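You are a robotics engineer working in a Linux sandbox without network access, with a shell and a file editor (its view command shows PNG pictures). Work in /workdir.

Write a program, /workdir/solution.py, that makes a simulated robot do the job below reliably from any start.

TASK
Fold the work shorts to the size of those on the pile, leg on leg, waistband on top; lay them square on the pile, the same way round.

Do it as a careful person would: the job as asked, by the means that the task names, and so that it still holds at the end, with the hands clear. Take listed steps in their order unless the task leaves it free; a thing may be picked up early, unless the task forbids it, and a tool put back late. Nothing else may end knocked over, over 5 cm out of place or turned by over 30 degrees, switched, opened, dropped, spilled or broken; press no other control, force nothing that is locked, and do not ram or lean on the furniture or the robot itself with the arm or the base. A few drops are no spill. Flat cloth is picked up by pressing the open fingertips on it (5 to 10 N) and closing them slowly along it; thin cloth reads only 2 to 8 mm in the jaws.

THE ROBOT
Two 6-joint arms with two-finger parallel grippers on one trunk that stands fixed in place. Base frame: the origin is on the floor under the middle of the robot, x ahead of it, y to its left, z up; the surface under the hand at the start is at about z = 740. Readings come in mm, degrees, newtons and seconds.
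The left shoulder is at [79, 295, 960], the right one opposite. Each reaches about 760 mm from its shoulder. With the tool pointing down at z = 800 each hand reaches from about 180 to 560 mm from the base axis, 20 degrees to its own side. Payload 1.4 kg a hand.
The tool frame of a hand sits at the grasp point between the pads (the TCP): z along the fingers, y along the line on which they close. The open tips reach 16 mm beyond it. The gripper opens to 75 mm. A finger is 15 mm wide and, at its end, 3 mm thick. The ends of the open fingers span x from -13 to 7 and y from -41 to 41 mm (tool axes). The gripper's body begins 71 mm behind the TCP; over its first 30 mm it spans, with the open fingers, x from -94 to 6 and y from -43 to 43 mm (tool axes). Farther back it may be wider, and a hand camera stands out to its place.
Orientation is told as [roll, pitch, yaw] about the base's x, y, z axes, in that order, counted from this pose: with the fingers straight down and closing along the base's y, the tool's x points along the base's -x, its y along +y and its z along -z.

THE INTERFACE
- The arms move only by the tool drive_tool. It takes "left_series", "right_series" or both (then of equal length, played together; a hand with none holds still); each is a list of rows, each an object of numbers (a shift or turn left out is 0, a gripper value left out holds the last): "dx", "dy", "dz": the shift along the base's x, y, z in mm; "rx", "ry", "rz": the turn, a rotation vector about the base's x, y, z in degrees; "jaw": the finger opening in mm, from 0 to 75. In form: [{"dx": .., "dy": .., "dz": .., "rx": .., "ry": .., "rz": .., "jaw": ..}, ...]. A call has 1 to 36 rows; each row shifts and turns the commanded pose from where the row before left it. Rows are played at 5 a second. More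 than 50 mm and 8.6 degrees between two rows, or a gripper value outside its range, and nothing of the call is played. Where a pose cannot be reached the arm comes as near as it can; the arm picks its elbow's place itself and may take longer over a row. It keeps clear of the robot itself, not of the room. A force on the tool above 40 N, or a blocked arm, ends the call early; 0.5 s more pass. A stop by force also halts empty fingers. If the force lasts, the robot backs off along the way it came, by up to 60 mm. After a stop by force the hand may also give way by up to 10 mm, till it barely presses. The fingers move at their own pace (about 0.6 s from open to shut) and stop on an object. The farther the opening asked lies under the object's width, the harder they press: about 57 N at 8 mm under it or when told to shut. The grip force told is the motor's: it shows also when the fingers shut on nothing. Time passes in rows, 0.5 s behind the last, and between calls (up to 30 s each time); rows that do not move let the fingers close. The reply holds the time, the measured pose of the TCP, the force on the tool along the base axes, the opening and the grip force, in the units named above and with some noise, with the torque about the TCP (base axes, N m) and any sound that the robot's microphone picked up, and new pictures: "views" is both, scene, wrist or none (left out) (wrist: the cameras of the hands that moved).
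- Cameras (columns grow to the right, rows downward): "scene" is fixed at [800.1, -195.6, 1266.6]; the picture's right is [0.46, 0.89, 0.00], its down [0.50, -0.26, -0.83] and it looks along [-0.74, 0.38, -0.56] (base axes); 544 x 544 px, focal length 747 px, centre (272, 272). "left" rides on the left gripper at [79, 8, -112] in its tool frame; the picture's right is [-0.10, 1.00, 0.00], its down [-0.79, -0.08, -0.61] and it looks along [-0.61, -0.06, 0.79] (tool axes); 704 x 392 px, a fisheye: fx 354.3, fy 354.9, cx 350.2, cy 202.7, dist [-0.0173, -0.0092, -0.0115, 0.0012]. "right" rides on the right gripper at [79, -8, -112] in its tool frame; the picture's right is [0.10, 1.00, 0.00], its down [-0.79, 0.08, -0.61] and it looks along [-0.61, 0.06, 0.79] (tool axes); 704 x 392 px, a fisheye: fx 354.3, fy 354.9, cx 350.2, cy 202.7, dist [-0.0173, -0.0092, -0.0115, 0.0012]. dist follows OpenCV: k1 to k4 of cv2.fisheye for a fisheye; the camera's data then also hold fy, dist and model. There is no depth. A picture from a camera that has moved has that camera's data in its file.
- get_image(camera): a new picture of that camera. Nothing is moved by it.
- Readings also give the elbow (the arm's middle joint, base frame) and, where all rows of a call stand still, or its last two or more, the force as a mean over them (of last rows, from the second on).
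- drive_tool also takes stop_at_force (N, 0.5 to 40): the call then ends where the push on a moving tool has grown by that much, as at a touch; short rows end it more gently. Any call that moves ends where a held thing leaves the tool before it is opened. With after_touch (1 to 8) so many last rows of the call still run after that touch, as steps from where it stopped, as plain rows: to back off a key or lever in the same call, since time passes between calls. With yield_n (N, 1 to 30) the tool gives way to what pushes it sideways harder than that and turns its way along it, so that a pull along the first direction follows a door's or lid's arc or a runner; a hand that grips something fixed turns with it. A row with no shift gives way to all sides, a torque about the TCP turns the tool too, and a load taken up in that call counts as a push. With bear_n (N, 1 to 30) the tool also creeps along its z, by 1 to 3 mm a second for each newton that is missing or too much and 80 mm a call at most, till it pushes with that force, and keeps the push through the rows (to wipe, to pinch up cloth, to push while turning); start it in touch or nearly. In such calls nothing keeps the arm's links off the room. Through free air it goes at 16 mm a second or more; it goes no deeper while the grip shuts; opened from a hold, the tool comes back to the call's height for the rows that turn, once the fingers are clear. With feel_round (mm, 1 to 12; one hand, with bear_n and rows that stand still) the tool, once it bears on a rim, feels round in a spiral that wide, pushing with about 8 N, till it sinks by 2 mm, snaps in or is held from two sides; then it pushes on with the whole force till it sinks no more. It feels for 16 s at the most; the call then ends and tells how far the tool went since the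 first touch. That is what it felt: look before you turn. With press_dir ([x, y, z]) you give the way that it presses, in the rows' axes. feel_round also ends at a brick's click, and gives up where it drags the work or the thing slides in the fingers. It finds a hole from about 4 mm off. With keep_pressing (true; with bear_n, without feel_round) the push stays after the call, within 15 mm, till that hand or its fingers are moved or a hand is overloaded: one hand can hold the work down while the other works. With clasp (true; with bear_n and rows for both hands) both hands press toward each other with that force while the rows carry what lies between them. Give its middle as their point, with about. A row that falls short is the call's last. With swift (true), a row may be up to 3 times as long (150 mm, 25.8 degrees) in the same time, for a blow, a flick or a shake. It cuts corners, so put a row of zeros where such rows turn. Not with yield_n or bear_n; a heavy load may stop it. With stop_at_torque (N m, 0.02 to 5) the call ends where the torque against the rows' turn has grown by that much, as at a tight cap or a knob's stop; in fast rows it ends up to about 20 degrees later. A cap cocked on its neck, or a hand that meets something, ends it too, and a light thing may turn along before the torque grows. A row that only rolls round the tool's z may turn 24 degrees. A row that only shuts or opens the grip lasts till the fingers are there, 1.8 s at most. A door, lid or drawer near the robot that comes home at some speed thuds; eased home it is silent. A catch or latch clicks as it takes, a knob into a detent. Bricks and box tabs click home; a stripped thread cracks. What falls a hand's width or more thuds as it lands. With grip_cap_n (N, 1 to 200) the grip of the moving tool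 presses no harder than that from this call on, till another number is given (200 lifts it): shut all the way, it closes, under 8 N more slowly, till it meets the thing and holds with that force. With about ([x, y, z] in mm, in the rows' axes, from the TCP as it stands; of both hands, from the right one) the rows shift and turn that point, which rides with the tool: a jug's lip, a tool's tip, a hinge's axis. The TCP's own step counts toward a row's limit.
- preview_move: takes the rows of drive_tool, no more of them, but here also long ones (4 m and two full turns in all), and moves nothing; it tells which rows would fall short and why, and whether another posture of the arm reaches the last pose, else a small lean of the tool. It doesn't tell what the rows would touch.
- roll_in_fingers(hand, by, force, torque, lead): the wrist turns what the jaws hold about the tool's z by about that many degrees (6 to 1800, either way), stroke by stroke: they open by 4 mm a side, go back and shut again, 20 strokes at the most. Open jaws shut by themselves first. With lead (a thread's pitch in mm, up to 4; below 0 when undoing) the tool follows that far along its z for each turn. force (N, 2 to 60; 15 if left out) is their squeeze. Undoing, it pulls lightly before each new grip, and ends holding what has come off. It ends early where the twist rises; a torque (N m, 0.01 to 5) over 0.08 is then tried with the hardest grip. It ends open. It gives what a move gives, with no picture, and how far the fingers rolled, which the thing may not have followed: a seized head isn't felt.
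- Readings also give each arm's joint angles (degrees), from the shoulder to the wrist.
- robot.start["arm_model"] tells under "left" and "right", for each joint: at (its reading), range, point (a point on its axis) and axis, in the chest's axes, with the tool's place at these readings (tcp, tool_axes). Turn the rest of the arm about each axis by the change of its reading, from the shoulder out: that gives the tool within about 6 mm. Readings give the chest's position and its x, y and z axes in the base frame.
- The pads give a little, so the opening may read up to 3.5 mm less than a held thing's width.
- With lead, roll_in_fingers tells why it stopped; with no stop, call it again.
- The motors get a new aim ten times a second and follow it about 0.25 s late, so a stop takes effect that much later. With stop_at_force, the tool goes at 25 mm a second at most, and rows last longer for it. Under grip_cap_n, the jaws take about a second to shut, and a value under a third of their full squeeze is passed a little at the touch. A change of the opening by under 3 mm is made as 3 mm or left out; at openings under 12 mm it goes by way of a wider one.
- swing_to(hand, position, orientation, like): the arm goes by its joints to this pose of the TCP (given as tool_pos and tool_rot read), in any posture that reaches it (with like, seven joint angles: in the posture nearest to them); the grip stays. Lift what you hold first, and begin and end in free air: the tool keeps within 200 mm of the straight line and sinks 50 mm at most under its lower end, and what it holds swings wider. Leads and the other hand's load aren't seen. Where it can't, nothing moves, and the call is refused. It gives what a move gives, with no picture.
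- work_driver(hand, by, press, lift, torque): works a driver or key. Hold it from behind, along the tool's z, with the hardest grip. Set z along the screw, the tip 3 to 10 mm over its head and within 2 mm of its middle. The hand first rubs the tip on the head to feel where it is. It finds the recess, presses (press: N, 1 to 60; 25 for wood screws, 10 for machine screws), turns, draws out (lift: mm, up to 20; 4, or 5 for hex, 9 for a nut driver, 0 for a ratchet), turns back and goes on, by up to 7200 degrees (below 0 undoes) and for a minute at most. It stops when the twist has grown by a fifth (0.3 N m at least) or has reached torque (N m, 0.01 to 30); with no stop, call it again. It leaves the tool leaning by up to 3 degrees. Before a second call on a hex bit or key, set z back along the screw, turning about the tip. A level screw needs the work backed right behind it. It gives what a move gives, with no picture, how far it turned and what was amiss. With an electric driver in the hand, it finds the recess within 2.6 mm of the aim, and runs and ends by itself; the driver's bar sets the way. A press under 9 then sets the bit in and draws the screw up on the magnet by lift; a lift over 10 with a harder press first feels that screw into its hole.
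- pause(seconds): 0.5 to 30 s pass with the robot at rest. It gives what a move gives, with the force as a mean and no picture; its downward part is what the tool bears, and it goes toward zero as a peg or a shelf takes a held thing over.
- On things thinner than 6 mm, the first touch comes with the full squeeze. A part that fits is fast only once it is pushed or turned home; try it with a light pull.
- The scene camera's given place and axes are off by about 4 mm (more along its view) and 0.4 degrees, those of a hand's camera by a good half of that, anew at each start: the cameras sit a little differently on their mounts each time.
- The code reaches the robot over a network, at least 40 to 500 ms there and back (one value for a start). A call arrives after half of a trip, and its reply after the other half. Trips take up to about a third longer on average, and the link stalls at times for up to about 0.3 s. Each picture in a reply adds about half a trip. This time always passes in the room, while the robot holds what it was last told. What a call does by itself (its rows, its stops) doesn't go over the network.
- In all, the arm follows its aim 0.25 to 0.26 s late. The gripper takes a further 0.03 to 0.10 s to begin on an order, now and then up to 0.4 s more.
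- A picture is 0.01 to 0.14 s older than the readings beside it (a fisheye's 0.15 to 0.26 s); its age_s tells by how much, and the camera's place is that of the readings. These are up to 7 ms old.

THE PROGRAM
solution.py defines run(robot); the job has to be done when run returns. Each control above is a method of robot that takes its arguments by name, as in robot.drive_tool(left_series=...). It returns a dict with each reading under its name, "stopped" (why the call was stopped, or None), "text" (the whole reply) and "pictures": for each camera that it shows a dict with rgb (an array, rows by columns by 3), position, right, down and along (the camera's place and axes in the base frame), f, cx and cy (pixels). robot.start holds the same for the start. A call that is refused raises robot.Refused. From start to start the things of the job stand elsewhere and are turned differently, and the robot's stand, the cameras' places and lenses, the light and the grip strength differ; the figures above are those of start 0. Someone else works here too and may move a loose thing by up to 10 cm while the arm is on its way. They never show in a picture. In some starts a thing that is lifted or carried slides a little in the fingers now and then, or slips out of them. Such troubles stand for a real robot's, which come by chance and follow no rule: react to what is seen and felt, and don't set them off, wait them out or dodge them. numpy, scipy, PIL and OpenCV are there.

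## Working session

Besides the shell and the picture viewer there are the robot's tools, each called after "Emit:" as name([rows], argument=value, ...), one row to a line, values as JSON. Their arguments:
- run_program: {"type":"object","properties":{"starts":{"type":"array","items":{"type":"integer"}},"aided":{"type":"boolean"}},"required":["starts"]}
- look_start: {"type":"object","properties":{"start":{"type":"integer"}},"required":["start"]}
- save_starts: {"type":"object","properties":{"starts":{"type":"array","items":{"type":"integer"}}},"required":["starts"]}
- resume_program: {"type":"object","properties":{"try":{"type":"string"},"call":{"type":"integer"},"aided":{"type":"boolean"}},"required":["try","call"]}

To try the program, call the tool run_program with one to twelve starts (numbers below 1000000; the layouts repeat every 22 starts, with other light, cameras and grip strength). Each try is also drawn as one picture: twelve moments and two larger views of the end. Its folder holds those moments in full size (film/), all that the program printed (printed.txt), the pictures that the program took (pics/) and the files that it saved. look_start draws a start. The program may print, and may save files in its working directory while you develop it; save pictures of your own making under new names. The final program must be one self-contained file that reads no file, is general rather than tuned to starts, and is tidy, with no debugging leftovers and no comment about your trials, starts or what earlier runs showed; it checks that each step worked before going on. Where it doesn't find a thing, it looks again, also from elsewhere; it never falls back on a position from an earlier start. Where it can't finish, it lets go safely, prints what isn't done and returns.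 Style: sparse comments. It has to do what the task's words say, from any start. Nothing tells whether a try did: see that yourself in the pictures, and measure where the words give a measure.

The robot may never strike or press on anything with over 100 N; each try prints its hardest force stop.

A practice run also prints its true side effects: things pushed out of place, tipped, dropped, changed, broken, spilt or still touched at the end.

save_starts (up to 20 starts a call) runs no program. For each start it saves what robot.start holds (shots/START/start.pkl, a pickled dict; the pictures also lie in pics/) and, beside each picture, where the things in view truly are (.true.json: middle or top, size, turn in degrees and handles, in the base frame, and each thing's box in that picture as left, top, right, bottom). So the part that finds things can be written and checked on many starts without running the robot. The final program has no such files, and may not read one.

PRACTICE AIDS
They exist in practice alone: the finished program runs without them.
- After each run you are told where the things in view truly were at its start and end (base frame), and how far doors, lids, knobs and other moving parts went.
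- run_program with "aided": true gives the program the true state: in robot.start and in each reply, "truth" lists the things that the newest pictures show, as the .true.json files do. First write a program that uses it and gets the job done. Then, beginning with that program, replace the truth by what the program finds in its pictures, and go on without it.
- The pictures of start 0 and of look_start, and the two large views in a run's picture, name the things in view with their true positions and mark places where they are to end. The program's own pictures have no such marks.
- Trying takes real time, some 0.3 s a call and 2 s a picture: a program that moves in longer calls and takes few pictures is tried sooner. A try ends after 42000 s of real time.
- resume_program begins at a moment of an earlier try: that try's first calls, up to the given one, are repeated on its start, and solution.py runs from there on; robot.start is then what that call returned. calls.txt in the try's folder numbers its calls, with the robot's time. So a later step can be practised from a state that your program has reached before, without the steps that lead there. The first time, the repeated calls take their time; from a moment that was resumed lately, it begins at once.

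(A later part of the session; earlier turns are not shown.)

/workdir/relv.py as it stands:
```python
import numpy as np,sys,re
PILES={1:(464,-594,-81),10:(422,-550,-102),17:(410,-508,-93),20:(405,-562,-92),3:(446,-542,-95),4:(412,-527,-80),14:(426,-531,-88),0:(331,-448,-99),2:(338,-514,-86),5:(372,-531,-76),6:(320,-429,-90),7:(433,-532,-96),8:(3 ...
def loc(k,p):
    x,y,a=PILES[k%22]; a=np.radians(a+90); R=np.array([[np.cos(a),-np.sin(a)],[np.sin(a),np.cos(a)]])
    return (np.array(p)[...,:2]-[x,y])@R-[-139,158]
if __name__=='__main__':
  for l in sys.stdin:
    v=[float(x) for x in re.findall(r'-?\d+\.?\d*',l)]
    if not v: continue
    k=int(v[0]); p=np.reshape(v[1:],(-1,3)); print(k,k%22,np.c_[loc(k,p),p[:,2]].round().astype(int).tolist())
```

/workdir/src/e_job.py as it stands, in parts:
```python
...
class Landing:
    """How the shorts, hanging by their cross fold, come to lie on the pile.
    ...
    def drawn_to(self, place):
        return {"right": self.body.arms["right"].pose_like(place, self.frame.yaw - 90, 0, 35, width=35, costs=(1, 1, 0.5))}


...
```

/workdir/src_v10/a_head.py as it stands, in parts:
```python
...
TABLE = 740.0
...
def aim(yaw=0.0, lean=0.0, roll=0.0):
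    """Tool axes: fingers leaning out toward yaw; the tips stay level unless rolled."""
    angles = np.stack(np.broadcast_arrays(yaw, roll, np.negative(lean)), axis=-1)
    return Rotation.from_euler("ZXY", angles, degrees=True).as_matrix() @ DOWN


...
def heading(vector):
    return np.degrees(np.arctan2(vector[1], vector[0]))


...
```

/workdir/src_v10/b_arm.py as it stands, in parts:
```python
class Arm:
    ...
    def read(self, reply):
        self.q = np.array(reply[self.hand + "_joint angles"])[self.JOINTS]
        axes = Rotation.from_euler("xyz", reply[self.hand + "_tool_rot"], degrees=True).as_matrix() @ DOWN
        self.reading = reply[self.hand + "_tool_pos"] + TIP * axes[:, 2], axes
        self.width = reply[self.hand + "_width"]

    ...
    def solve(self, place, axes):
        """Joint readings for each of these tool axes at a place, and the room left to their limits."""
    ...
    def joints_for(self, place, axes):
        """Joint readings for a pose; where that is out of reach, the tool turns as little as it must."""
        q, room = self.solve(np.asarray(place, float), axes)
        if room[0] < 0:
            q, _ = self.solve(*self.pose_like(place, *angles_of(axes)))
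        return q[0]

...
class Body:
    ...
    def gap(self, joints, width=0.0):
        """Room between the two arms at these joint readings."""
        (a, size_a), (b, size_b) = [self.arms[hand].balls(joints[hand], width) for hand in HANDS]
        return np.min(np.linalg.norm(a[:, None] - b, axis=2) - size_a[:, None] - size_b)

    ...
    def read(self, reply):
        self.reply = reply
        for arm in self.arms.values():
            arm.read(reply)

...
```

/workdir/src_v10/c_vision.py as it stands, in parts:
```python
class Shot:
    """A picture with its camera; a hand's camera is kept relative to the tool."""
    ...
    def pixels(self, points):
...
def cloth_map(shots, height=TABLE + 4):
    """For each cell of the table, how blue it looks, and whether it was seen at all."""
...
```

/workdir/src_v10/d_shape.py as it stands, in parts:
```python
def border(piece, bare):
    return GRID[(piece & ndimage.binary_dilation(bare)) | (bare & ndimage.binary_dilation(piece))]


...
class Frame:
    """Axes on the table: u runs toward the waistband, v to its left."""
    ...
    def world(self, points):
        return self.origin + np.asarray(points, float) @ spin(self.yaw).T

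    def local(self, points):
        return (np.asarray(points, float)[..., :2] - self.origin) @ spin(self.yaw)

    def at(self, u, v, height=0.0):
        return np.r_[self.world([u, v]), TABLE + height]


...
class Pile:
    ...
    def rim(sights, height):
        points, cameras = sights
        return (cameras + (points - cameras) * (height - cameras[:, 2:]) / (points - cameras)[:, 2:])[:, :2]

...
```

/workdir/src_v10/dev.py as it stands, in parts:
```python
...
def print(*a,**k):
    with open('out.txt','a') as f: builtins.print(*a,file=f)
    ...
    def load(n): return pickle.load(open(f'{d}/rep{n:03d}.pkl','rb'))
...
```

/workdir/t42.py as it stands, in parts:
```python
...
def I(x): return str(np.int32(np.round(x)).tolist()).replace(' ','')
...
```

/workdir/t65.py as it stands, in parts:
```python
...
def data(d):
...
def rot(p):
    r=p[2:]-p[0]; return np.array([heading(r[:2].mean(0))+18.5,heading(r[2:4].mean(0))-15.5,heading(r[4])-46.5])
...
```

```bash
cd /workdir && cat > t66.py <<'E'
exec(open('t65.py').read().split("if __name__=='__main__':\n  D=")[0])
for d in sys.argv[1:]:
    P=data(d)['P']; print(d,[l.strip()[:90] for l in open(d+'/out.txt') if l.startswith('PILE')][-1])
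    for p,q in zip(P,np.r_[P[:1],P]): print('   hand',I(p[0]),'goal',I(p[1]),'d',I(p[0]-q[0]),'hem',I((p-q)[2:4].mean(0)),'waist',I((p-q)[4:6].mean(0)),'neck',I((p-q)[6]),rot(p))
E
python3 t66.py runs/040_start307 runs/040_start297 runs/029_start215 runs/040_start296 runs/040_start305 runs/042_start345 runs/042_start341 runs/042_start339; grep -A40 '>> release' runs/040_start307/out.txt | grep '^    r' | head -8
```

```text
runs/040_start307 PILE [ 391.9 -553.4] 6.3 L 275 h 767 0.99 1.0 ([396.0, -558.0, 764.0], 8.0)
   hand [90,-176] goal [86,-182] d [0,0] hem [0,0] waist [0,0] neck [0,0] [-6.4 -2.2 -1.6]
   hand [73,-201] goal [72,-199] d [-17,-25] hem [-14,-20] waist [-10,-21] neck [-18,-16] [-4.6 -1.6 -0.3]
   hand [57,-214] goal [57,-216] d [-16,-13] hem [-15,-15] waist [-12,-15] neck [-10,-13] [-4.8 -2.3 -1. ]
   hand [44,-224] goal [42,-233] d [-13,-10] hem [-15,-14] waist [-11,-15] neck [-6,-15] [-5.9 -3.5 -2.5]
   hand [31,-242] goal [27,-250] d [-13,-17] hem [-16,-19] waist [-14,-20] neck [-12,-22] [-6.9 -4.2 -3.2]
   hand [28,-247] goal [24,-257] d [-2,-5] hem [-3,-4] waist [-3,-5] neck [-3,-5] [-6.6 -4.1 -3.1]
runs/040_start297 PILE [ 456.5 -575.4] 9.7 L 277 h 762 0.9 0.97 ([457.0, -582.0, 764.0], 11.0)
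   hand [125,-122] goal [122,-130] d [0,0] hem [0,0] waist [0,0] neck [0,0] [-6.8 -3.  -1.2]
   hand [109,-170] goal [108,-172] d [-16,-48] hem [-11,-35] waist [-23,-31] neck [-35,-33] [-2.2  1.5  3. ]
   hand [95,-209] goal [94,-214] d [-13,-39] hem [-12,-30] waist [-13,-27] neck [-26,-29] [0.6 4.1 5.8]
   hand [63,-223] goal [62,-232] d [-33,-14] hem [-37,-31] waist [-20,-37] neck [0,-33] [-4.8 -1.9 -0.5]
   hand [35,-241] goal [31,-249] d [-28,-18] hem [-34,-30] waist [-23,-36] neck [-11,-37] [-9.1 -6.3 -4.8]
   hand [31,-245] goal [28,-256] d [-4,-4] hem [-5,-4] waist [-4,-5] neck [-2,-5] [-9.4 -6.5 -5.1]
   hand [30,-248] goal [28,-260] d [-1,-4] hem [-1,-2] waist [-1,-2] neck [-1,-2] [-8.9 -6.1 -4.8]
runs/029_start215 PILE [ 408.2 -503.7] -3.7 L 276 h 763 0.97 1.0 ([410.0, -508.0, 764.0], -3.0)
   hand [70,-196] goal [67,-201] d [0,0] hem [0,0] waist [0,0] neck [0,0] [-1.9 -4.7 -3. ]
   hand [60,-212] goal [57,-212] d [-10,-16] hem [-7,-11] waist [-3,-9] neck [-13,-7] [ 0.1 -3.3 -1.6]
   hand [48,-222] goal [47,-223] d [-12,-9] hem [-10,-9] waist [-9,-10] neck [-10,-10] [ 0.3 -3.6 -2. ]
   hand [37,-229] goal [36,-235] d [-11,-8] hem [-10,-8] waist [-9,-10] neck [-8,-10] [ 0.2 -4.2 -2.6]
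   hand [27,-239] goal [26,-246] d [-10,-10] hem [-11,-11] waist [-11,-11] neck [-9,-12] [-0.2 -4.4 -3.1]
   hand [21,-247] goal [26,-251] d [-6,-7] hem [-5,-7] waist [-6,-6] neck [-6,-6] [-0.  -4.2 -3. ]
   hand [25,-246] goal [30,-250] d [4,0] hem [0,0] waist [0,0] neck [0,0] [-0.6 -4.1 -2.5]
runs/040_start296 PILE [ 422.9 -544. ] -13.7 L 275 h 760 0.97 1.0 ([422.0, -550.0, 764.0], -12.0)
   hand [91,-175] goal [89,-182] d [0,0] hem [0,0] waist [0,0] neck [0,0] [-0.1 -1.  -1.6]
   hand [77,-197] goal [74,-199] d [-14,-22] hem [-11,-16] waist [-17,-13] neck [-22,-14] [2.2 1.3 0.4]
   hand [62,-212] goal [60,-216] d [-15,-15] hem [-14,-13] waist [-8,-12] neck [-14,-11] [3.  1.5 0.6]
   hand [46,-230] goal [45,-233] d [-16,-18] hem [-14,-16] waist [-14,-15] neck [-14,-12] [3.8 2.  1. ]
   hand [32,-246] goal [30,-250] d [-14,-16] hem [-13,-16] waist [-14,-15] neck [-14,-15] [3.9 2.3 1.2]
   hand [31,-249] goal [29,-254] d [-1,-3] hem [0,-1] waist [-1,-2] neck [-1,-1] [4.5 2.4 1.3]
runs/040_start305 PILE [ 349.9 -543.2] -17.7 L 273 h 759 0.98 1.0 ([350.0, -551.0, 764.0], -16.0)
   hand [69,-195] goal [68,-202] d [0,0] hem [0,0] waist [0,0] neck [0,0] [-2.9 -2.4 -1.5]
   hand [61,-214] goal [58,-214] d [-8,-19] hem [-4,-12] waist [-4,-7] neck [-14,-4] [-0.4  0.1  1.1]
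   hand [50,-222] goal [49,-225] d [-11,-9] hem [-10,-8] waist [-9,-9] neck [-9,-7] [-0.2 -0.1  1. ]
   hand [40,-235] goal [39,-236] d [-10,-12] hem [-10,-10] waist [-10,-9] neck [-11,-9] [0.5 0.7 1.4]
   hand [30,-245] goal [29,-248] d [-10,-11] hem [-9,-9] waist [-10,-10] neck [-11,-9] [0.9 0.9 1.7]
runs/042_start345 PILE [ 319.6 -530.7] -7.1 L 276 h 760 0 0.97 ([315.0, -536.0, 764.0], -6.0)
   hand [96,-174] goal [94,-180] d [0,0] hem [0,0] waist [0,0] neck [0,0] [ 2.3 -3.8 -2.6]
   hand [68,-178] goal [67,-182] d [-28,-4] hem [-29,-14] waist [-16,-15] neck [-18,-15] [-0.4 -6.9 -5.2]
   hand [40,-178] goal [40,-183] d [-28,0] hem [-31,-8] waist [-24,-11] neck [-15,-9] [-3.  -9.7 -7.9]
   hand [40,-218] goal [38,-216] d [0,-40] hem [9,-7] waist [-6,-1] neck [-34,1] [ 7.2 -0.2  1.3]
   hand [38,-247] goal [35,-249] d [-1,-29] hem [1,-13] waist [-9,-10] neck [-21,-14] [12.   4.7  5.6]
runs/042_start341 PILE [ 457.9 -577.4] 9.8 L 277 h 760 0 0.97 ([457.0, -582.0, 764.0], 11.0)
   hand [129,-121] goal [124,-130] d [0,0] hem [0,0] waist [0,0] neck [0,0] [-3.8 -4.4 -3.7]
   hand [115,-167] goal [109,-172] d [-14,-46] hem [-10,-32] waist [-22,-31] neck [-30,-33] [ 0.9 -0.4 -0.1]
   hand [101,-207] goal [95,-214] d [-15,-40] hem [-16,-29] waist [-18,-29] neck [-32,-28] [4.2 2.6 3.6]
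   hand [70,-223] goal [64,-232] d [-31,-16] hem [-29,-32] waist [-14,-35] neck [-2,-31] [-0.5 -2.9 -2. ]
   hand [38,-235] goal [32,-249] d [-32,-12] hem [-33,-29] waist [-25,-35] neck [-7,-36] [-5.7 -8.7 -8. ]
   hand [36,-250] goal [28,-260] d [-2,-14] hem [-3,-10] waist [-6,-9] neck [-10,-8] [-4.6 -7.2 -6.3]
runs/042_start339 PILE [ 440.9 -594.3] -4.3 L 276 h 759 0 1.0 ([437.0, -601.0, 764.0], -3.0)
   hand [145,-79] goal [141,-86] d [0,0] hem [0,0] waist [0,0] neck [0,0] [-2.   4.3  6. ]
   hand [132,-150] goal [130,-153] d [-13,-71] hem [-4,-41] waist [-33,-40] neck [-51,-44] [ 8.7 13.  13.9]
   hand [120,-213] goal [118,-220] d [-12,-63] hem [-10,-45] waist [-19,-45] neck [-28,-57] [15.1 17.8 16.9]
   hand [80,-226] goal [76,-235] d [-41,-13] hem [-35,-39] waist [-13,-42] neck [3,-39] [6.8 8.7 8.3]
   hand [39,-245] goal [35,-251] d [-41,-18] hem [-40,-37] waist [-29,-40] neck [-11,-27] [1.2 3.  3.4]
   hand [32,-248] goal [31,-257] d [-7,-3] hem [-6,-4] waist [-5,-6] neck [-3,-6] [0.9 2.3 2.6]
   hand [35,-250] goal [33,-259] d [3,-2] hem [0,-1] waist [-1,-1] neck [-1,-1] [1.  2.9 3.2]
    r [ 336.8 -609.6  804.8] err[ 1.8 -1.2 -0.3][-0.2 -0.6 -0.2] F[-1.2, 5.6, 0.3] w6.4 g29.2
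    r [ 322.7 -625.   804.5] err[ 0.   2.2 -0.7][ 0.5 -0.3  0.4] F[0.9, 4.5, -0.2] w6.4 g28.6
    r [ 310.9 -637.   798.6] err[ 0.6  9.  -6.5][1.6 0.2 1.3] F[2.6, -3.6, -2.2] w6.4 g29.3
    r [ 300.2 -656.   798.9] err[ 2.2  8.9 -6.3][ 1.9 -0.1  1.3] F[3.0, -3.5, -2.7] w6.4 g29.4
    r [ 298.7 -661.3  798. ] err[ 2.4 10.7 -7.1][2.  0.1 1.6] F[3.2, -3.0, -1.6] w6.4 g28.5
    r [ 293.2 -674.8  798.5] err[-3.1 -2.8 -6.6][-0.2  0.8 -0.5] F[0.6, -3.1, -2.9] w35.4 g0.0
    r [ 262.7 -652.3  911.2] err[ 1.6 -3.5 -4. ][-0.6  0.1 -0.2] F[1.0, 0.5, -1.8] w35.4 g0.0
    r [ 394.2 -430.1  987.5] err[ 2.3  3.3 -2.5][ 0.  -0.   0.8] F[-4.2, 3.8, -2.3] w14.4 g0.1
```

```bash
cd /workdir && cat > t67.py <<'E'
exec(open('t65.py').read().split("if __name__=='__main__':\n  D=")[0])
from scipy.optimize import brentq
def corner(s,F,hand,top=783,W=(1,.8)):
    blue,seen=cloth_map([s],TABLE+20); rim=border(blue>0,seen&(blue<=0))
    if len(rim)<100: return None
    sc=F.local(rim)@W; p=np.r_[rim[sc>sc.max()-8].mean(0),TABLE+20]
    zs=np.linspace(TABLE+7,top,30); P=F.local(s.place+np.outer((zs-s.place[2])/(p[2]-s.place[2]),p-s.place))
    d=np.linalg.norm(np.maximum(P-[268,-5],0),axis=1); want=np.maximum(top-.014*d*d,TABLE+7)
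    w=np.exp(-((zs-want)/8)**2/2); return (P*w[:,None]).sum(0)/w.sum(),zs@w/w.sum()
E=[]
for d in sys.argv[1:]:
    F,Q,out=pickle.load(open('tmp/w_'+d[5:]+'.pkl','rb')); print(d)
    for o in out:
        hand=F.local(o['hand']); r=corner(o['s'],F,hand)
        if r is None: continue
        c,z=r; p=np.vstack([Q.local(o['hand'])]*2+[Q.local(o['c'])]); th=rot(p)@[.25,.35,.4]
        print('   hand',I(hand),'corner',I(c),'- neck',I(np.r_[c-F.local(o['c'][4]),z-o['c'][4,2]]),'z',int(o['c'][4,2]),'R',round(np.linalg.norm(c-hand)),'bearing',round(heading(c-hand),1),'true rot',round(th,1),'diff',round(heading(c-hand)-th,1))
        E.append(heading(c-hand)-th)
print(np.mean(E),np.std(E))
E
python3 t67.py runs/042_*
```

```text
runs/042_start330
   hand [93,-188] corner [308,51] - neck [-7,-3,5] z 748 R 321 bearing 48.0 true rot -1.4 diff 49.5
   hand [91,-222] corner [288,35] - neck [-3,-9,7] z 751 R 324 bearing 52.5 true rot 5.1 diff 47.4
   hand [90,-256] corner [285,23] - neck [11,-6,-10] z 775 R 340 bearing 54.9 true rot 9.8 diff 45.2
   hand [61,-254] corner [303,1] - neck [25,-3,-22] z 787 R 352 bearing 46.5 true rot 2.3 diff 44.3
   hand [32,-256] corner [295,-24] - neck [23,-7,-21] z 787 R 351 bearing 41.6 true rot -2.5 diff 44.1
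runs/042_start331
   hand [140,-102] corner [358,144] - neck [-2,-5,3] z 750 R 329 bearing 48.4 true rot -0.3 diff 48.7
   hand [121,-160] corner [317,103] - neck [-4,-4,5] z 748 R 328 bearing 53.4 true rot 5.1 diff 48.3
   hand [106,-209] corner [289,59] - neck [-2,-6,8] z 745 R 325 bearing 55.6 true rot 8.1 diff 47.6
   hand [71,-224] corner [303,23] - neck [14,-11,-5] z 763 R 339 bearing 46.9 true rot 1.7 diff 45.2
   hand [33,-264] corner [255,6] - neck [-17,29,-4] z 781 R 350 bearing 50.7 true rot -2.7 diff 53.4
runs/042_start332
   hand [93,-182] corner [319,50] - neck [-3,15,12] z 741 R 324 bearing 45.8 true rot -3.1 diff 49.0
   hand [61,-182] corner [311,33] - neck [6,13,6] z 747 R 329 bearing 40.6 true rot -7.4 diff 48.0
   hand [33,-183] corner [291,25] - neck [5,11,4] z 758 R 331 bearing 38.9 true rot -8.8 diff 47.7
   hand [36,-223] corner [255,26] - neck [3,11,5] z 764 R 332 bearing 48.7 true rot 1.0 diff 47.6
runs/042_start333
   hand [93,-184] corner [322,36] - neck [0,-3,11] z 742 R 318 bearing 43.9 true rot -5.8 diff 49.6
   hand [93,-228] corner [310,24] - neck [15,-5,2] z 758 R 332 bearing 49.3 true rot 1.8 diff 47.5
   hand [90,-258] corner [320,2] - neck [40,-9,-12] z 776 R 347 bearing 48.5 true rot 4.9 diff 43.6
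   hand [59,-255] corner [327,-22] - neck [44,-12,-14] z 777 R 354 bearing 41.0 true rot -2.5 diff 43.5
   hand [31,-259] corner [311,-46] - neck [37,-13,-11] z 777 R 352 bearing 37.4 true rot -6.8 diff 44.1
runs/042_start334
   hand [92,-183] corner [315,65] - neck [2,-4,2] z 751 R 334 bearing 48.0 true rot 0.4 diff 47.5
   hand [61,-183] corner [312,41] - neck [3,-5,2] z 751 R 336 bearing 41.8 true rot -4.8 diff 46.6
   hand [35,-187] corner [290,29] - neck [2,-7,4] z 755 R 335 bearing 40.2 true rot -6.4 diff 46.6
   hand [34,-225] corner [259,31] - neck [5,-6,-1] z 766 R 341 bearing 48.8 true rot 2.5 diff 46.3
   hand [32,-257] corner [254,8] - neck [20,-13,-10] z 787 R 345 bearing 50.0 true rot 6.3 diff 43.7
runs/042_start335
   hand [74,-211] corner [305,20] - neck [-6,9,16] z 744 R 327 bearing 44.9 true rot -5.7 diff 50.6
   hand [50,-205] corner [306,6] - neck [-3,7,10] z 753 R 332 bearing 39.4 true rot -10.6 diff 50.0
   hand [29,-202] corner [321,-18] - neck [19,-8,-9] z 769 R 344 bearing 32.2 true rot -13.5 diff 45.7
   hand [33,-231] corner [305,-18] - neck [20,-9,-9] z 774 R 345 bearing 38.0 true rot -6.9 diff 44.9
runs/042_start338
   hand [74,-204] corner [307,21] - neck [-5,1,13] z 748 R 324 bearing 44.1 true rot -5.0 diff 49.2
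   hand [76,-234] corner [330,3] - neck [29,-9,-15] z 772 R 348 bearing 43.1 true rot 0.1 diff 43.1
   hand [79,-258] corner [317,-8] - neck [30,-10,-17] z 780 R 345 bearing 46.4 true rot 4.0 diff 42.4
   hand [54,-252] corner [323,-27] - neck [35,-14,-19] z 780 R 351 bearing 39.9 true rot -2.3 diff 42.3
   hand [32,-252] corner [314,-46] - neck [29,-15,-17] z 781 R 349 bearing 36.3 true rot -6.5 diff 42.8
runs/042_start339
   hand [138,-87] corner [342,181] - neck [4,-4,3] z 750 R 336 bearing 52.9 true rot 3.4 diff 49.5
   hand [127,-158] corner [293,137] - neck [5,-3,2] z 751 R 339 bearing 60.7 true rot 12.2 diff 48.5
   hand [117,-222] corner [298,34] - neck [36,-50,8] z 748 R 313 bearing 54.7 true rot 16.7 diff 38.0
   hand [77,-236] corner [290,8] - neck [24,-37,19] z 746 R 323 bearing 48.9 true rot 8.2 diff 40.8
   hand [32,-260] corner [278,-1] - neck [26,-12,-13] z 782 R 357 bearing 46.4 true rot 2.5 diff 44.0
runs/042_start340
   hand [97,-167] corner [328,69] - neck [4,-9,9] z 744 R 330 bearing 45.7 true rot -2.4 diff 48.1
   hand [103,-217] corner [297,54] - neck [10,-10,6] z 747 R 333 bearing 54.4 true rot 7.9 diff 46.5
   hand [106,-267] corner [301,24] - neck [36,-12,-8] z 771 R 350 bearing 56.2 true rot 13.6 diff 42.7
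   hand [70,-261] corner [315,1] - neck [41,-14,-13] z 778 R 358 bearing 46.8 true rot 4.2 diff 42.6
   hand [32,-257] corner [316,-30] - neck [40,-16,-12] z 778 R 364 bearing 38.7 true rot -4.0 diff 42.7
runs/042_start341
   hand [126,-127] corner [358,100] - neck [-3,1,9] z 744 R 325 bearing 44.3 true rot -4.1 diff 48.5
   hand [112,-172] corner [325,68] - neck [-6,3,10] z 743 R 322 bearing 48.4 true rot -0.3 diff 48.7
   hand [99,-213] corner [304,37] - neck [4,0,8] z 745 R 324 bearing 50.7 true rot 3.3 diff 47.5
   hand [68,-230] corner [308,0] - neck [11,-4,3] z 762 R 333 bearing 43.8 true rot -2.1 diff 45.9
   hand [33,-257] corner [254,11] - neck [-28,51,3] z 773 R 348 bearing 50.5 true rot -6.4 diff 56.9
runs/042_start342
   hand [92,-187] corner [318,63] - neck [1,4,11] z 742 R 337 bearing 47.7 true rot -4.6 diff 52.3
   hand [76,-209] corner [304,43] - neck [4,1,11] z 742 R 340 bearing 47.8 true rot -3.4 diff 51.2
   hand [60,-225] corner [299,27] - neck [10,0,7] z 754 R 347 bearing 46.4 true rot -3.5 diff 49.9
   hand [47,-241] corner [298,18] - neck [24,2,-6] z 770 R 361 bearing 45.9 true rot -2.8 diff 48.7
   hand [34,-259] corner [285,4] - neck [24,2,-7] z 776 R 363 bearing 46.4 true rot -1.9 diff 48.3
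runs/042_start345
   hand [91,-181] corner [320,47] - neck [0,-1,5] z 748 R 324 bearing 44.9 true rot -1.7 diff 46.6
46.73351645860047 3.327411733761326
```

```bash
cd /workdir && cat > t68.py <<'E'
exec(open('t65.py').read().split("if __name__=='__main__':\n  D=")[0])
D=[x for x in map(data,sys.argv[1:]) if x and x['n'] not in('276','209','202','260','191','251','273')]
W=np.array([.25,.35,.4])
for d in D: d['T']=np.array([rot(p)@W for p in d['P']]); d['H']=d['P'][:,0]-[30,-250]
def run(x,H,th):
    for a,b in zip(H,H[1:]):
        n=np.linalg.norm(b-a)/4; hd=heading(a-b)
        for s in np.arange(.5,4)/4:
            p=a+s*(b-a); lo,la=.64*p[0]+.77*p[1],.77*p[0]-.64*p[1]
            th=th+np.degrees(n/x[0]*np.sin(np.radians(hd-x[1]-x[2]*th-x[3]*la-x[4]*lo)))
    return th
def parts(x): return np.array([[run(x,d['H'][i:],d['T'][i])-d['T'][-1] for i in range(4)]+[run(x,d['H'][:3],d['T'][0])-d['T'][2]] for d in D])
for free in ([0,1],[0,1,2],[0,1,3],[0,1,2,3],[0,1,3,4],[0,1,2,3,4]):
    x0=np.array([200,50,1,0,0.])
    def full(y): x=x0.copy(); x[free]=y; return x
    f=least_squares(lambda y:parts(full(y)).ravel(),x0[free]); r=parts(full(f.x)); print(full(f.x).round(2).tolist(),np.sqrt((r**2).mean(0)).round(2).tolist(),r.mean(0))
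E
python3 t68.py runs/029_* runs/030_* runs/035_* runs/040_* runs/042_*
```

```text
[206.72, 49.81, 1.0, 0.0, 0.0] [2.25, 1.82, 1.39, 1.07, 1.68] [-0.5 -0.1  0.1  0.3 -0.7]
[209.67, 49.3, 1.33, 0.0, 0.0] [2.16, 1.79, 1.46, 1.14, 1.54] [-0.3 -0.   0.2  0.3 -0.7]
[216.42, 47.92, 1.0, 0.27, 0.0] [1.99, 1.63, 1.44, 1.18, 1.37] [-0.3 -0.   0.3  0.5 -0.8]
[217.09, 47.76, 0.64, 0.37, 0.0] [1.98, 1.55, 1.39, 1.15, 1.4] [-0.4 -0.1  0.3  0.5 -0.9]
[220.79, 49.17, 1.0, 0.31, -0.03] [2.03, 1.64, 1.41, 1.12, 1.31] [-0.3 -0.1  0.2  0.4 -0.7]
[217.14, 47.78, 0.65, 0.37, -0.0] [1.98, 1.55, 1.39, 1.15, 1.4] [-0.4 -0.1  0.3  0.4 -0.9]
```

```bash
cd /workdir && cat > t69.py <<'E'
import sys,pickle,glob
exec(''.join(open(f).read() for f in sorted(glob.glob('src/[a-e]_*.py'))))
from relv import PILES
np.set_printoptions(precision=0,suppress=True,linewidth=200)
C=[]
for k in (6,0,5,15,14,10,1,9,19):
    class R: start=pickle.load(open(f'shots/{k}/start.pkl','rb'))
    b=Body(R); a=b.arms['left']; s=Shot(R.start['pictures']['left'],a)
    class P: length=275; height=761; width=316
    c=np.array(PILES[k][:2])+[0,6]; y=PILES[k][2]+90-1.4; P.frame=Frame(Frame(c,y).world([-137.5,158]),y)
    Landing.LEAST=90; L=Landing(b,P,[32,-258],205,(261,218)); prs=[L.squaring[-1]['right'],L.drawn_to(P.frame.at(30,-185,59))['right'],L.drawing[-1]['right']]
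    qr=[b.arms['right'].joints_for(*p) for p in prs]; h=P.frame.local(prs[0][0])
    C.append((k,b,s,P.frame,qr,np.array([P.frame.at(*(h+[230,240]),5),P.frame.at(275,10,40),P.frame.at(220,10,40),P.frame.at(285,-45,40)])))
res=[]
for x in (400,440,480):
 for dy in (-30,20):
  for ymin in (-330,-290):
   for z in (1000,1050):
    for an in np.stack(np.meshgrid(np.arange(-50,31,10.),np.arange(-10,51,10.),np.arange(-60,-29,10.)),-1).reshape(-1,3):
        X=aim(*an); row=[]
        for k,b,s,F,qr,pts in C:
            place=np.array([x,max(F.world([275,0])[1]+dy,ymin),z]); q,room=b.arms['left'].solve(place,X)
            s.place,s.axes=place+X@s.mount[0],X@s.mount[1]; p=s.pixels(pts)
            if room[0]<7 or (p<[60,30]).any() or (p>[620,352]).any() or any(abs(u-350)<35+(v-140)*.6 for u,v in p): break
            d=(F.local(s.place)-F.local(pts[1]))/(s.place[2]-780); row.append(np.r_[100*d,p[1],room[0],min(b.gap({'left':q[0],'right':r},14) for r in qr)])
        else:
            row=np.array(row); res.append((np.abs(row[:,:2]).mean(0)@[.5,1],x,dy,ymin,z,an,row))
res.sort(key=lambda r:r[0])
for r in res[:25]: print(round(r[0]),*r[1:6],r[6].min(0),r[6].max(0))
E
python3 t69.py
```

```text
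93 400 -30 -290 1000 [ 30. -10. -60.] [-122.   15.  420.   99.   16.  137.] [-54.  81. 569. 180.  16. 191.]
95 400 20 -290 1000 [ 30. -10. -60.] [-122.   18.  420.   99.   16.  137.] [-54.  81. 541. 172.  31. 191.]
96 400 -30 -290 1000 [ 20.   0. -60.] [-126.   16.  426.   84.   15.  137.] [-56.  83. 578. 160.  15. 187.]
97 400 20 -290 1000 [ 20.   0. -60.] [-126.   19.  426.   84.   15.  137.] [-56.  83. 547. 158.  30. 192.]
```

```bash
cd /workdir && python3 - <<'E'
s=open('t69.py').read()
s=s.replace("""for x in (400,440,480):
 for dy in (-30,20):
  for ymin in (-330,-290):
   for z in (1000,1050):
    for an in np.stack(np.meshgrid(np.arange(-50,31,10.),np.arange(-10,51,10.),np.arange(-60,-29,10.)),-1).reshape(-1,3):""","""for x in (100,140,180):
 for dy in (-100,):
  for ymin in (660,690,720):
   for z in (940,980,1020):
    for an in np.stack(np.meshgrid(np.arange(30,111,10.),np.arange(-20,31,10.),np.arange(-70,-39,7.5)),-1).reshape(-1,3):""")
s=s.replace("""place=np.array([x,max(F.world([275,0])[1]+dy,ymin),z]);""","""w=F.world([x,dy])-b.arms['left'].base; place=np.r_[b.arms['left'].base+w*min(1,ymin/np.linalg.norm(w)),z]; X=aim(*an+[heading(w),0,0]);""")
open('t69.py','w').write(s)
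E
python3 t69.py
```

```text
72 180 -100 720 1020 [110. -10. -62.] [-119.  -17.  446.  124.    9.   58.] [-78.  51. 573. 243.   9. 104.]
75 140 -100 720 1020 [110. -10. -62.] [-125.  -20.  443.  147.    9.   34.] [-89.  49. 560. 265.  11.  80.]
75 180 -100 690 1020 [100.   0. -55.] [-120.  -10.  405.  100.    8.   61.] [-78.  56. 542. 192.   8. 106.]
76 140 -100 720 1020 [100.   0. -62.] [-128.  -21.  450.  136.    7.   29.] [-91.  50. 574. 248.   9.  77.]
77 180 -100 690 1020 [110.   0. -62.] [-129.  -17.  430.   71.   16.   38.] [-87.  53. 550. 192.  16.  85.]
78 100 -100 720 1020 [110. -10. -62.] [-132.  -24.  440.  170.    9.    9.] [-99.  48. 543. 280.  18.  59.]
78 140 -100 690 1020 [100.   0. -55.] [-126.  -14.  405.  123.    8.   40.] [-88.  55. 537. 217.   8.  83.]
79 180 -100 660 1020 [110.   0. -55.] [-127.  -10.  383.   59.   14.   50.] [-84.  58. 507. 161.  14.  93.]
79 180 -100 690 1020 [110. -10. -62.] [-125.   -8.  432.  113.   18.   64.] [-81.  60. 555. 223.  18. 109.]
80 100 -100 720 1020 [100.   0. -62.] [-135.  -25.  449.  158.    7.    5.] [-102.   49.  558.  263.   16.   56.]
80 140 -100 720 1020 [110.   0. -70.] [-138.  -30.  471.  110.   18.    6.] [-101.   46.  574.  249.   18.   59.]
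80 140 -100 690 1020 [110.   0. -62.] [-135.  -21.  427.   92.   16.   15.] [-97.  52. 540. 215.  16.  62.]
81 180 -100 690 1020 [110. -20. -62.] [-122.   -1.  435.  155.   19.   92.] [-74.  67. 560. 254.  19. 137.]
81 140 -100 720 1020 [110. -10. -70.] [-135.  -20.  474.  150.   20.   29.] [-95.  54. 582. 279.  20.  80.]
81 180 -100 690 1020 [100.   0. -62.] [-129.   -9.  436.  102.   21.   60.] [-83.  61. 566. 206.  21. 106.]
81 100 -100 690 1020 [100.   0. -55.] [-133.  -17.  406.  145.    8.   16.] [-97.  54. 532. 242.   8.  63.]
81 180 -100 720 980 [110.   0. -62.] [-141.  -30.  419.   89.   13.   38.] [-96.  51. 546. 229.  13.  88.]
82 140 -100 660 1020 [110.   0. -55.] [-132.  -13.  381.   80.   14.   31.] [-93.  57. 499. 185.  14.  72.]
82 180 -100 690 1020 [100. -10. -62.] [-124.   -1.  439.  144.   20.   88.] [-76.  67. 571. 236.  20. 134.]
82 140 -100 690 1020 [110. -10. -62.] [-131.  -12.  430.  135.   18.   42.] [-90.  59. 545. 248.  18.  88.]
82 180 -100 660 1020 [100.   0. -55.] [-127.   -2.  390.   92.   21.   72.] [-80.  65. 521. 176.  21. 115.]
82 180 -100 690 1020 [ 80.  20. -55.] [-132.  -10.  424.   74.    8.   52.] [-86.  62. 573. 151.   8. 100.]
83 140 -100 720 1020 [110.  10. -70.] [-141.  -40.  470.   69.   13.   -7.] [-105.   38.  568.  218.   15.   46.]
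83 140 -100 690 1020 [100.  10. -62.] [-139.  -21.  433.   82.   19.   11.] [-101.   54.  553.  199.   20.   60.]
83 180 -100 720 980 [110. -10. -62.] [-137.  -20.  421.  130.   15.   57.] [-90.  59. 552. 259.  16. 106.]
```

```bash
cd /workdir && sed -i 's/for x in (100,140,180)/for x in (180,220,260)/; s/for z in (940,980,1020)/for z in (1020,1060,1100)/; s/for ymin in (660,690,720)/for ymin in (670,690,710)/; s/np.arange(30,111,10.),np.arange(-20,31,10.)/np.arange(100,141,10.),np.arange(-45,1,7.5)/' t69.py && python3 t69.py
```

```text
57 220 -100 690 1100 [130. -22. -62.] [-93.  -8. 478.  82.   8.  83.] [-57.  44. 581. 197.   8. 125.]
60 180 -100 690 1100 [130. -22. -62.] [-97. -11. 471. 101.   8.  63.] [-65.  43. 569. 217.   8. 104.]
60 220 -100 710 1060 [130. -22. -62.] [-100.  -14.  466.   90.    8.   75.] [-62.  44. 576. 218.   8. 118.]
61 180 -100 690 1100 [120. -15. -62.] [-98.  -9. 470.  98.   8.  66.] [-65.  44. 577. 206.   8. 108.]
61 260 -100 690 1060 [120. -22. -55.] [-92.  -1. 429.  92.   8. 126.] [-48.  53. 558. 186.   8. 170.]
61 220 -100 670 1100 [130. -22. -62.] [-96.  -4. 470.  74.   8.  90.] [-59.  49. 572. 184.   8. 132.]
61 180 -100 690 1100 [130. -30. -62.] [-97.  -6. 472. 133.  10.  82.] [-62.  47. 573. 243.  10. 125.]
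62 180 -100 690 1100 [120. -22. -62.] [-97.  -5. 472. 130.  10.  85.] [-61.  49. 581. 230.  10. 129.]
62 220 -100 690 1060 [120. -22. -55.] [-96.  -4. 424. 112.   8. 105.] [-56.  52. 547. 209.   8. 149.]
62 180 -100 710 1060 [130. -22. -62.] [-105.  -17.  459.  110.    8.   51.] [-70.  42. 561. 239.   8.  95.]
62 220 -100 670 1100 [120. -15. -62.] [-97.  -3. 467.  71.  13.  93.] [-59.  50. 578. 172.  13. 135.]
63 180 -100 690 1100 [130. -38. -62.] [-96.  -1. 475. 165.  11. 101.] [-58.  52. 578. 268.  11. 146.]
63 180 -100 670 1100 [130. -22. -62.] [-101.   -6.  463.   93.    8.   67.] [-66.  48. 560. 205.   8. 113.]
63 260 -100 670 1100 [120. -30. -55.] [-85.   8. 440. 119.   8. 157.] [-42.  57. 561. 194.   8. 199.]
63 180 -100 710 1060 [120. -15. -62.] [-106.  -16.  459.  108.    8.   54.] [-71.  44. 572. 228.   8.  97.]
63 180 -100 690 1100 [120. -30. -62.] [-96.  -0. 474. 162.  11. 104.] [-58.  53. 586. 255.  11. 150.]
64 220 -100 670 1100 [120. -30. -55.] [-89.   6. 436. 138.   8. 138.] [-48.  55. 552. 217.   8. 181.]
64 220 -100 670 1100 [110.  -8. -62.] [-99.  -1. 467.  68.  14.  96.] [-59.  52. 585. 159.  14. 138.]
64 220 -100 670 1100 [130. -30. -62.] [-96.   1. 471. 106.  10. 110.] [-56.  54. 575. 209.  10. 152.]
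64 220 -100 690 1060 [130. -22. -62.] [-104.   -9.  458.   82.    8.   79.] [-64.  49. 566. 204.   8. 121.]
64 180 -100 710 1060 [140. -22. -70.] [-112.  -25.  493.   81.    8.   26.] [-77.  38. 577. 231.   8.  70.]
64 260 -100 690 1060 [120. -30. -55.] [-91.   4. 430. 124.   9. 147.] [-45.  58. 561. 209.   9. 190.]
64 180 -100 710 1060 [130. -30. -62.] [-104.  -12.  461.  142.   10.   70.] [-68.  48. 566. 264.  10. 113.]
64 180 -100 670 1100 [120. -15. -62.] [-102.   -5.  462.   90.   13.   69.] [-66.  49. 567. 194.  13. 117.]
65 220 -100 670 1060 [120. -15. -55.] [-101.   -4.  413.   73.   10.   91.] [-61.  52. 532. 172.  10. 134.]
```

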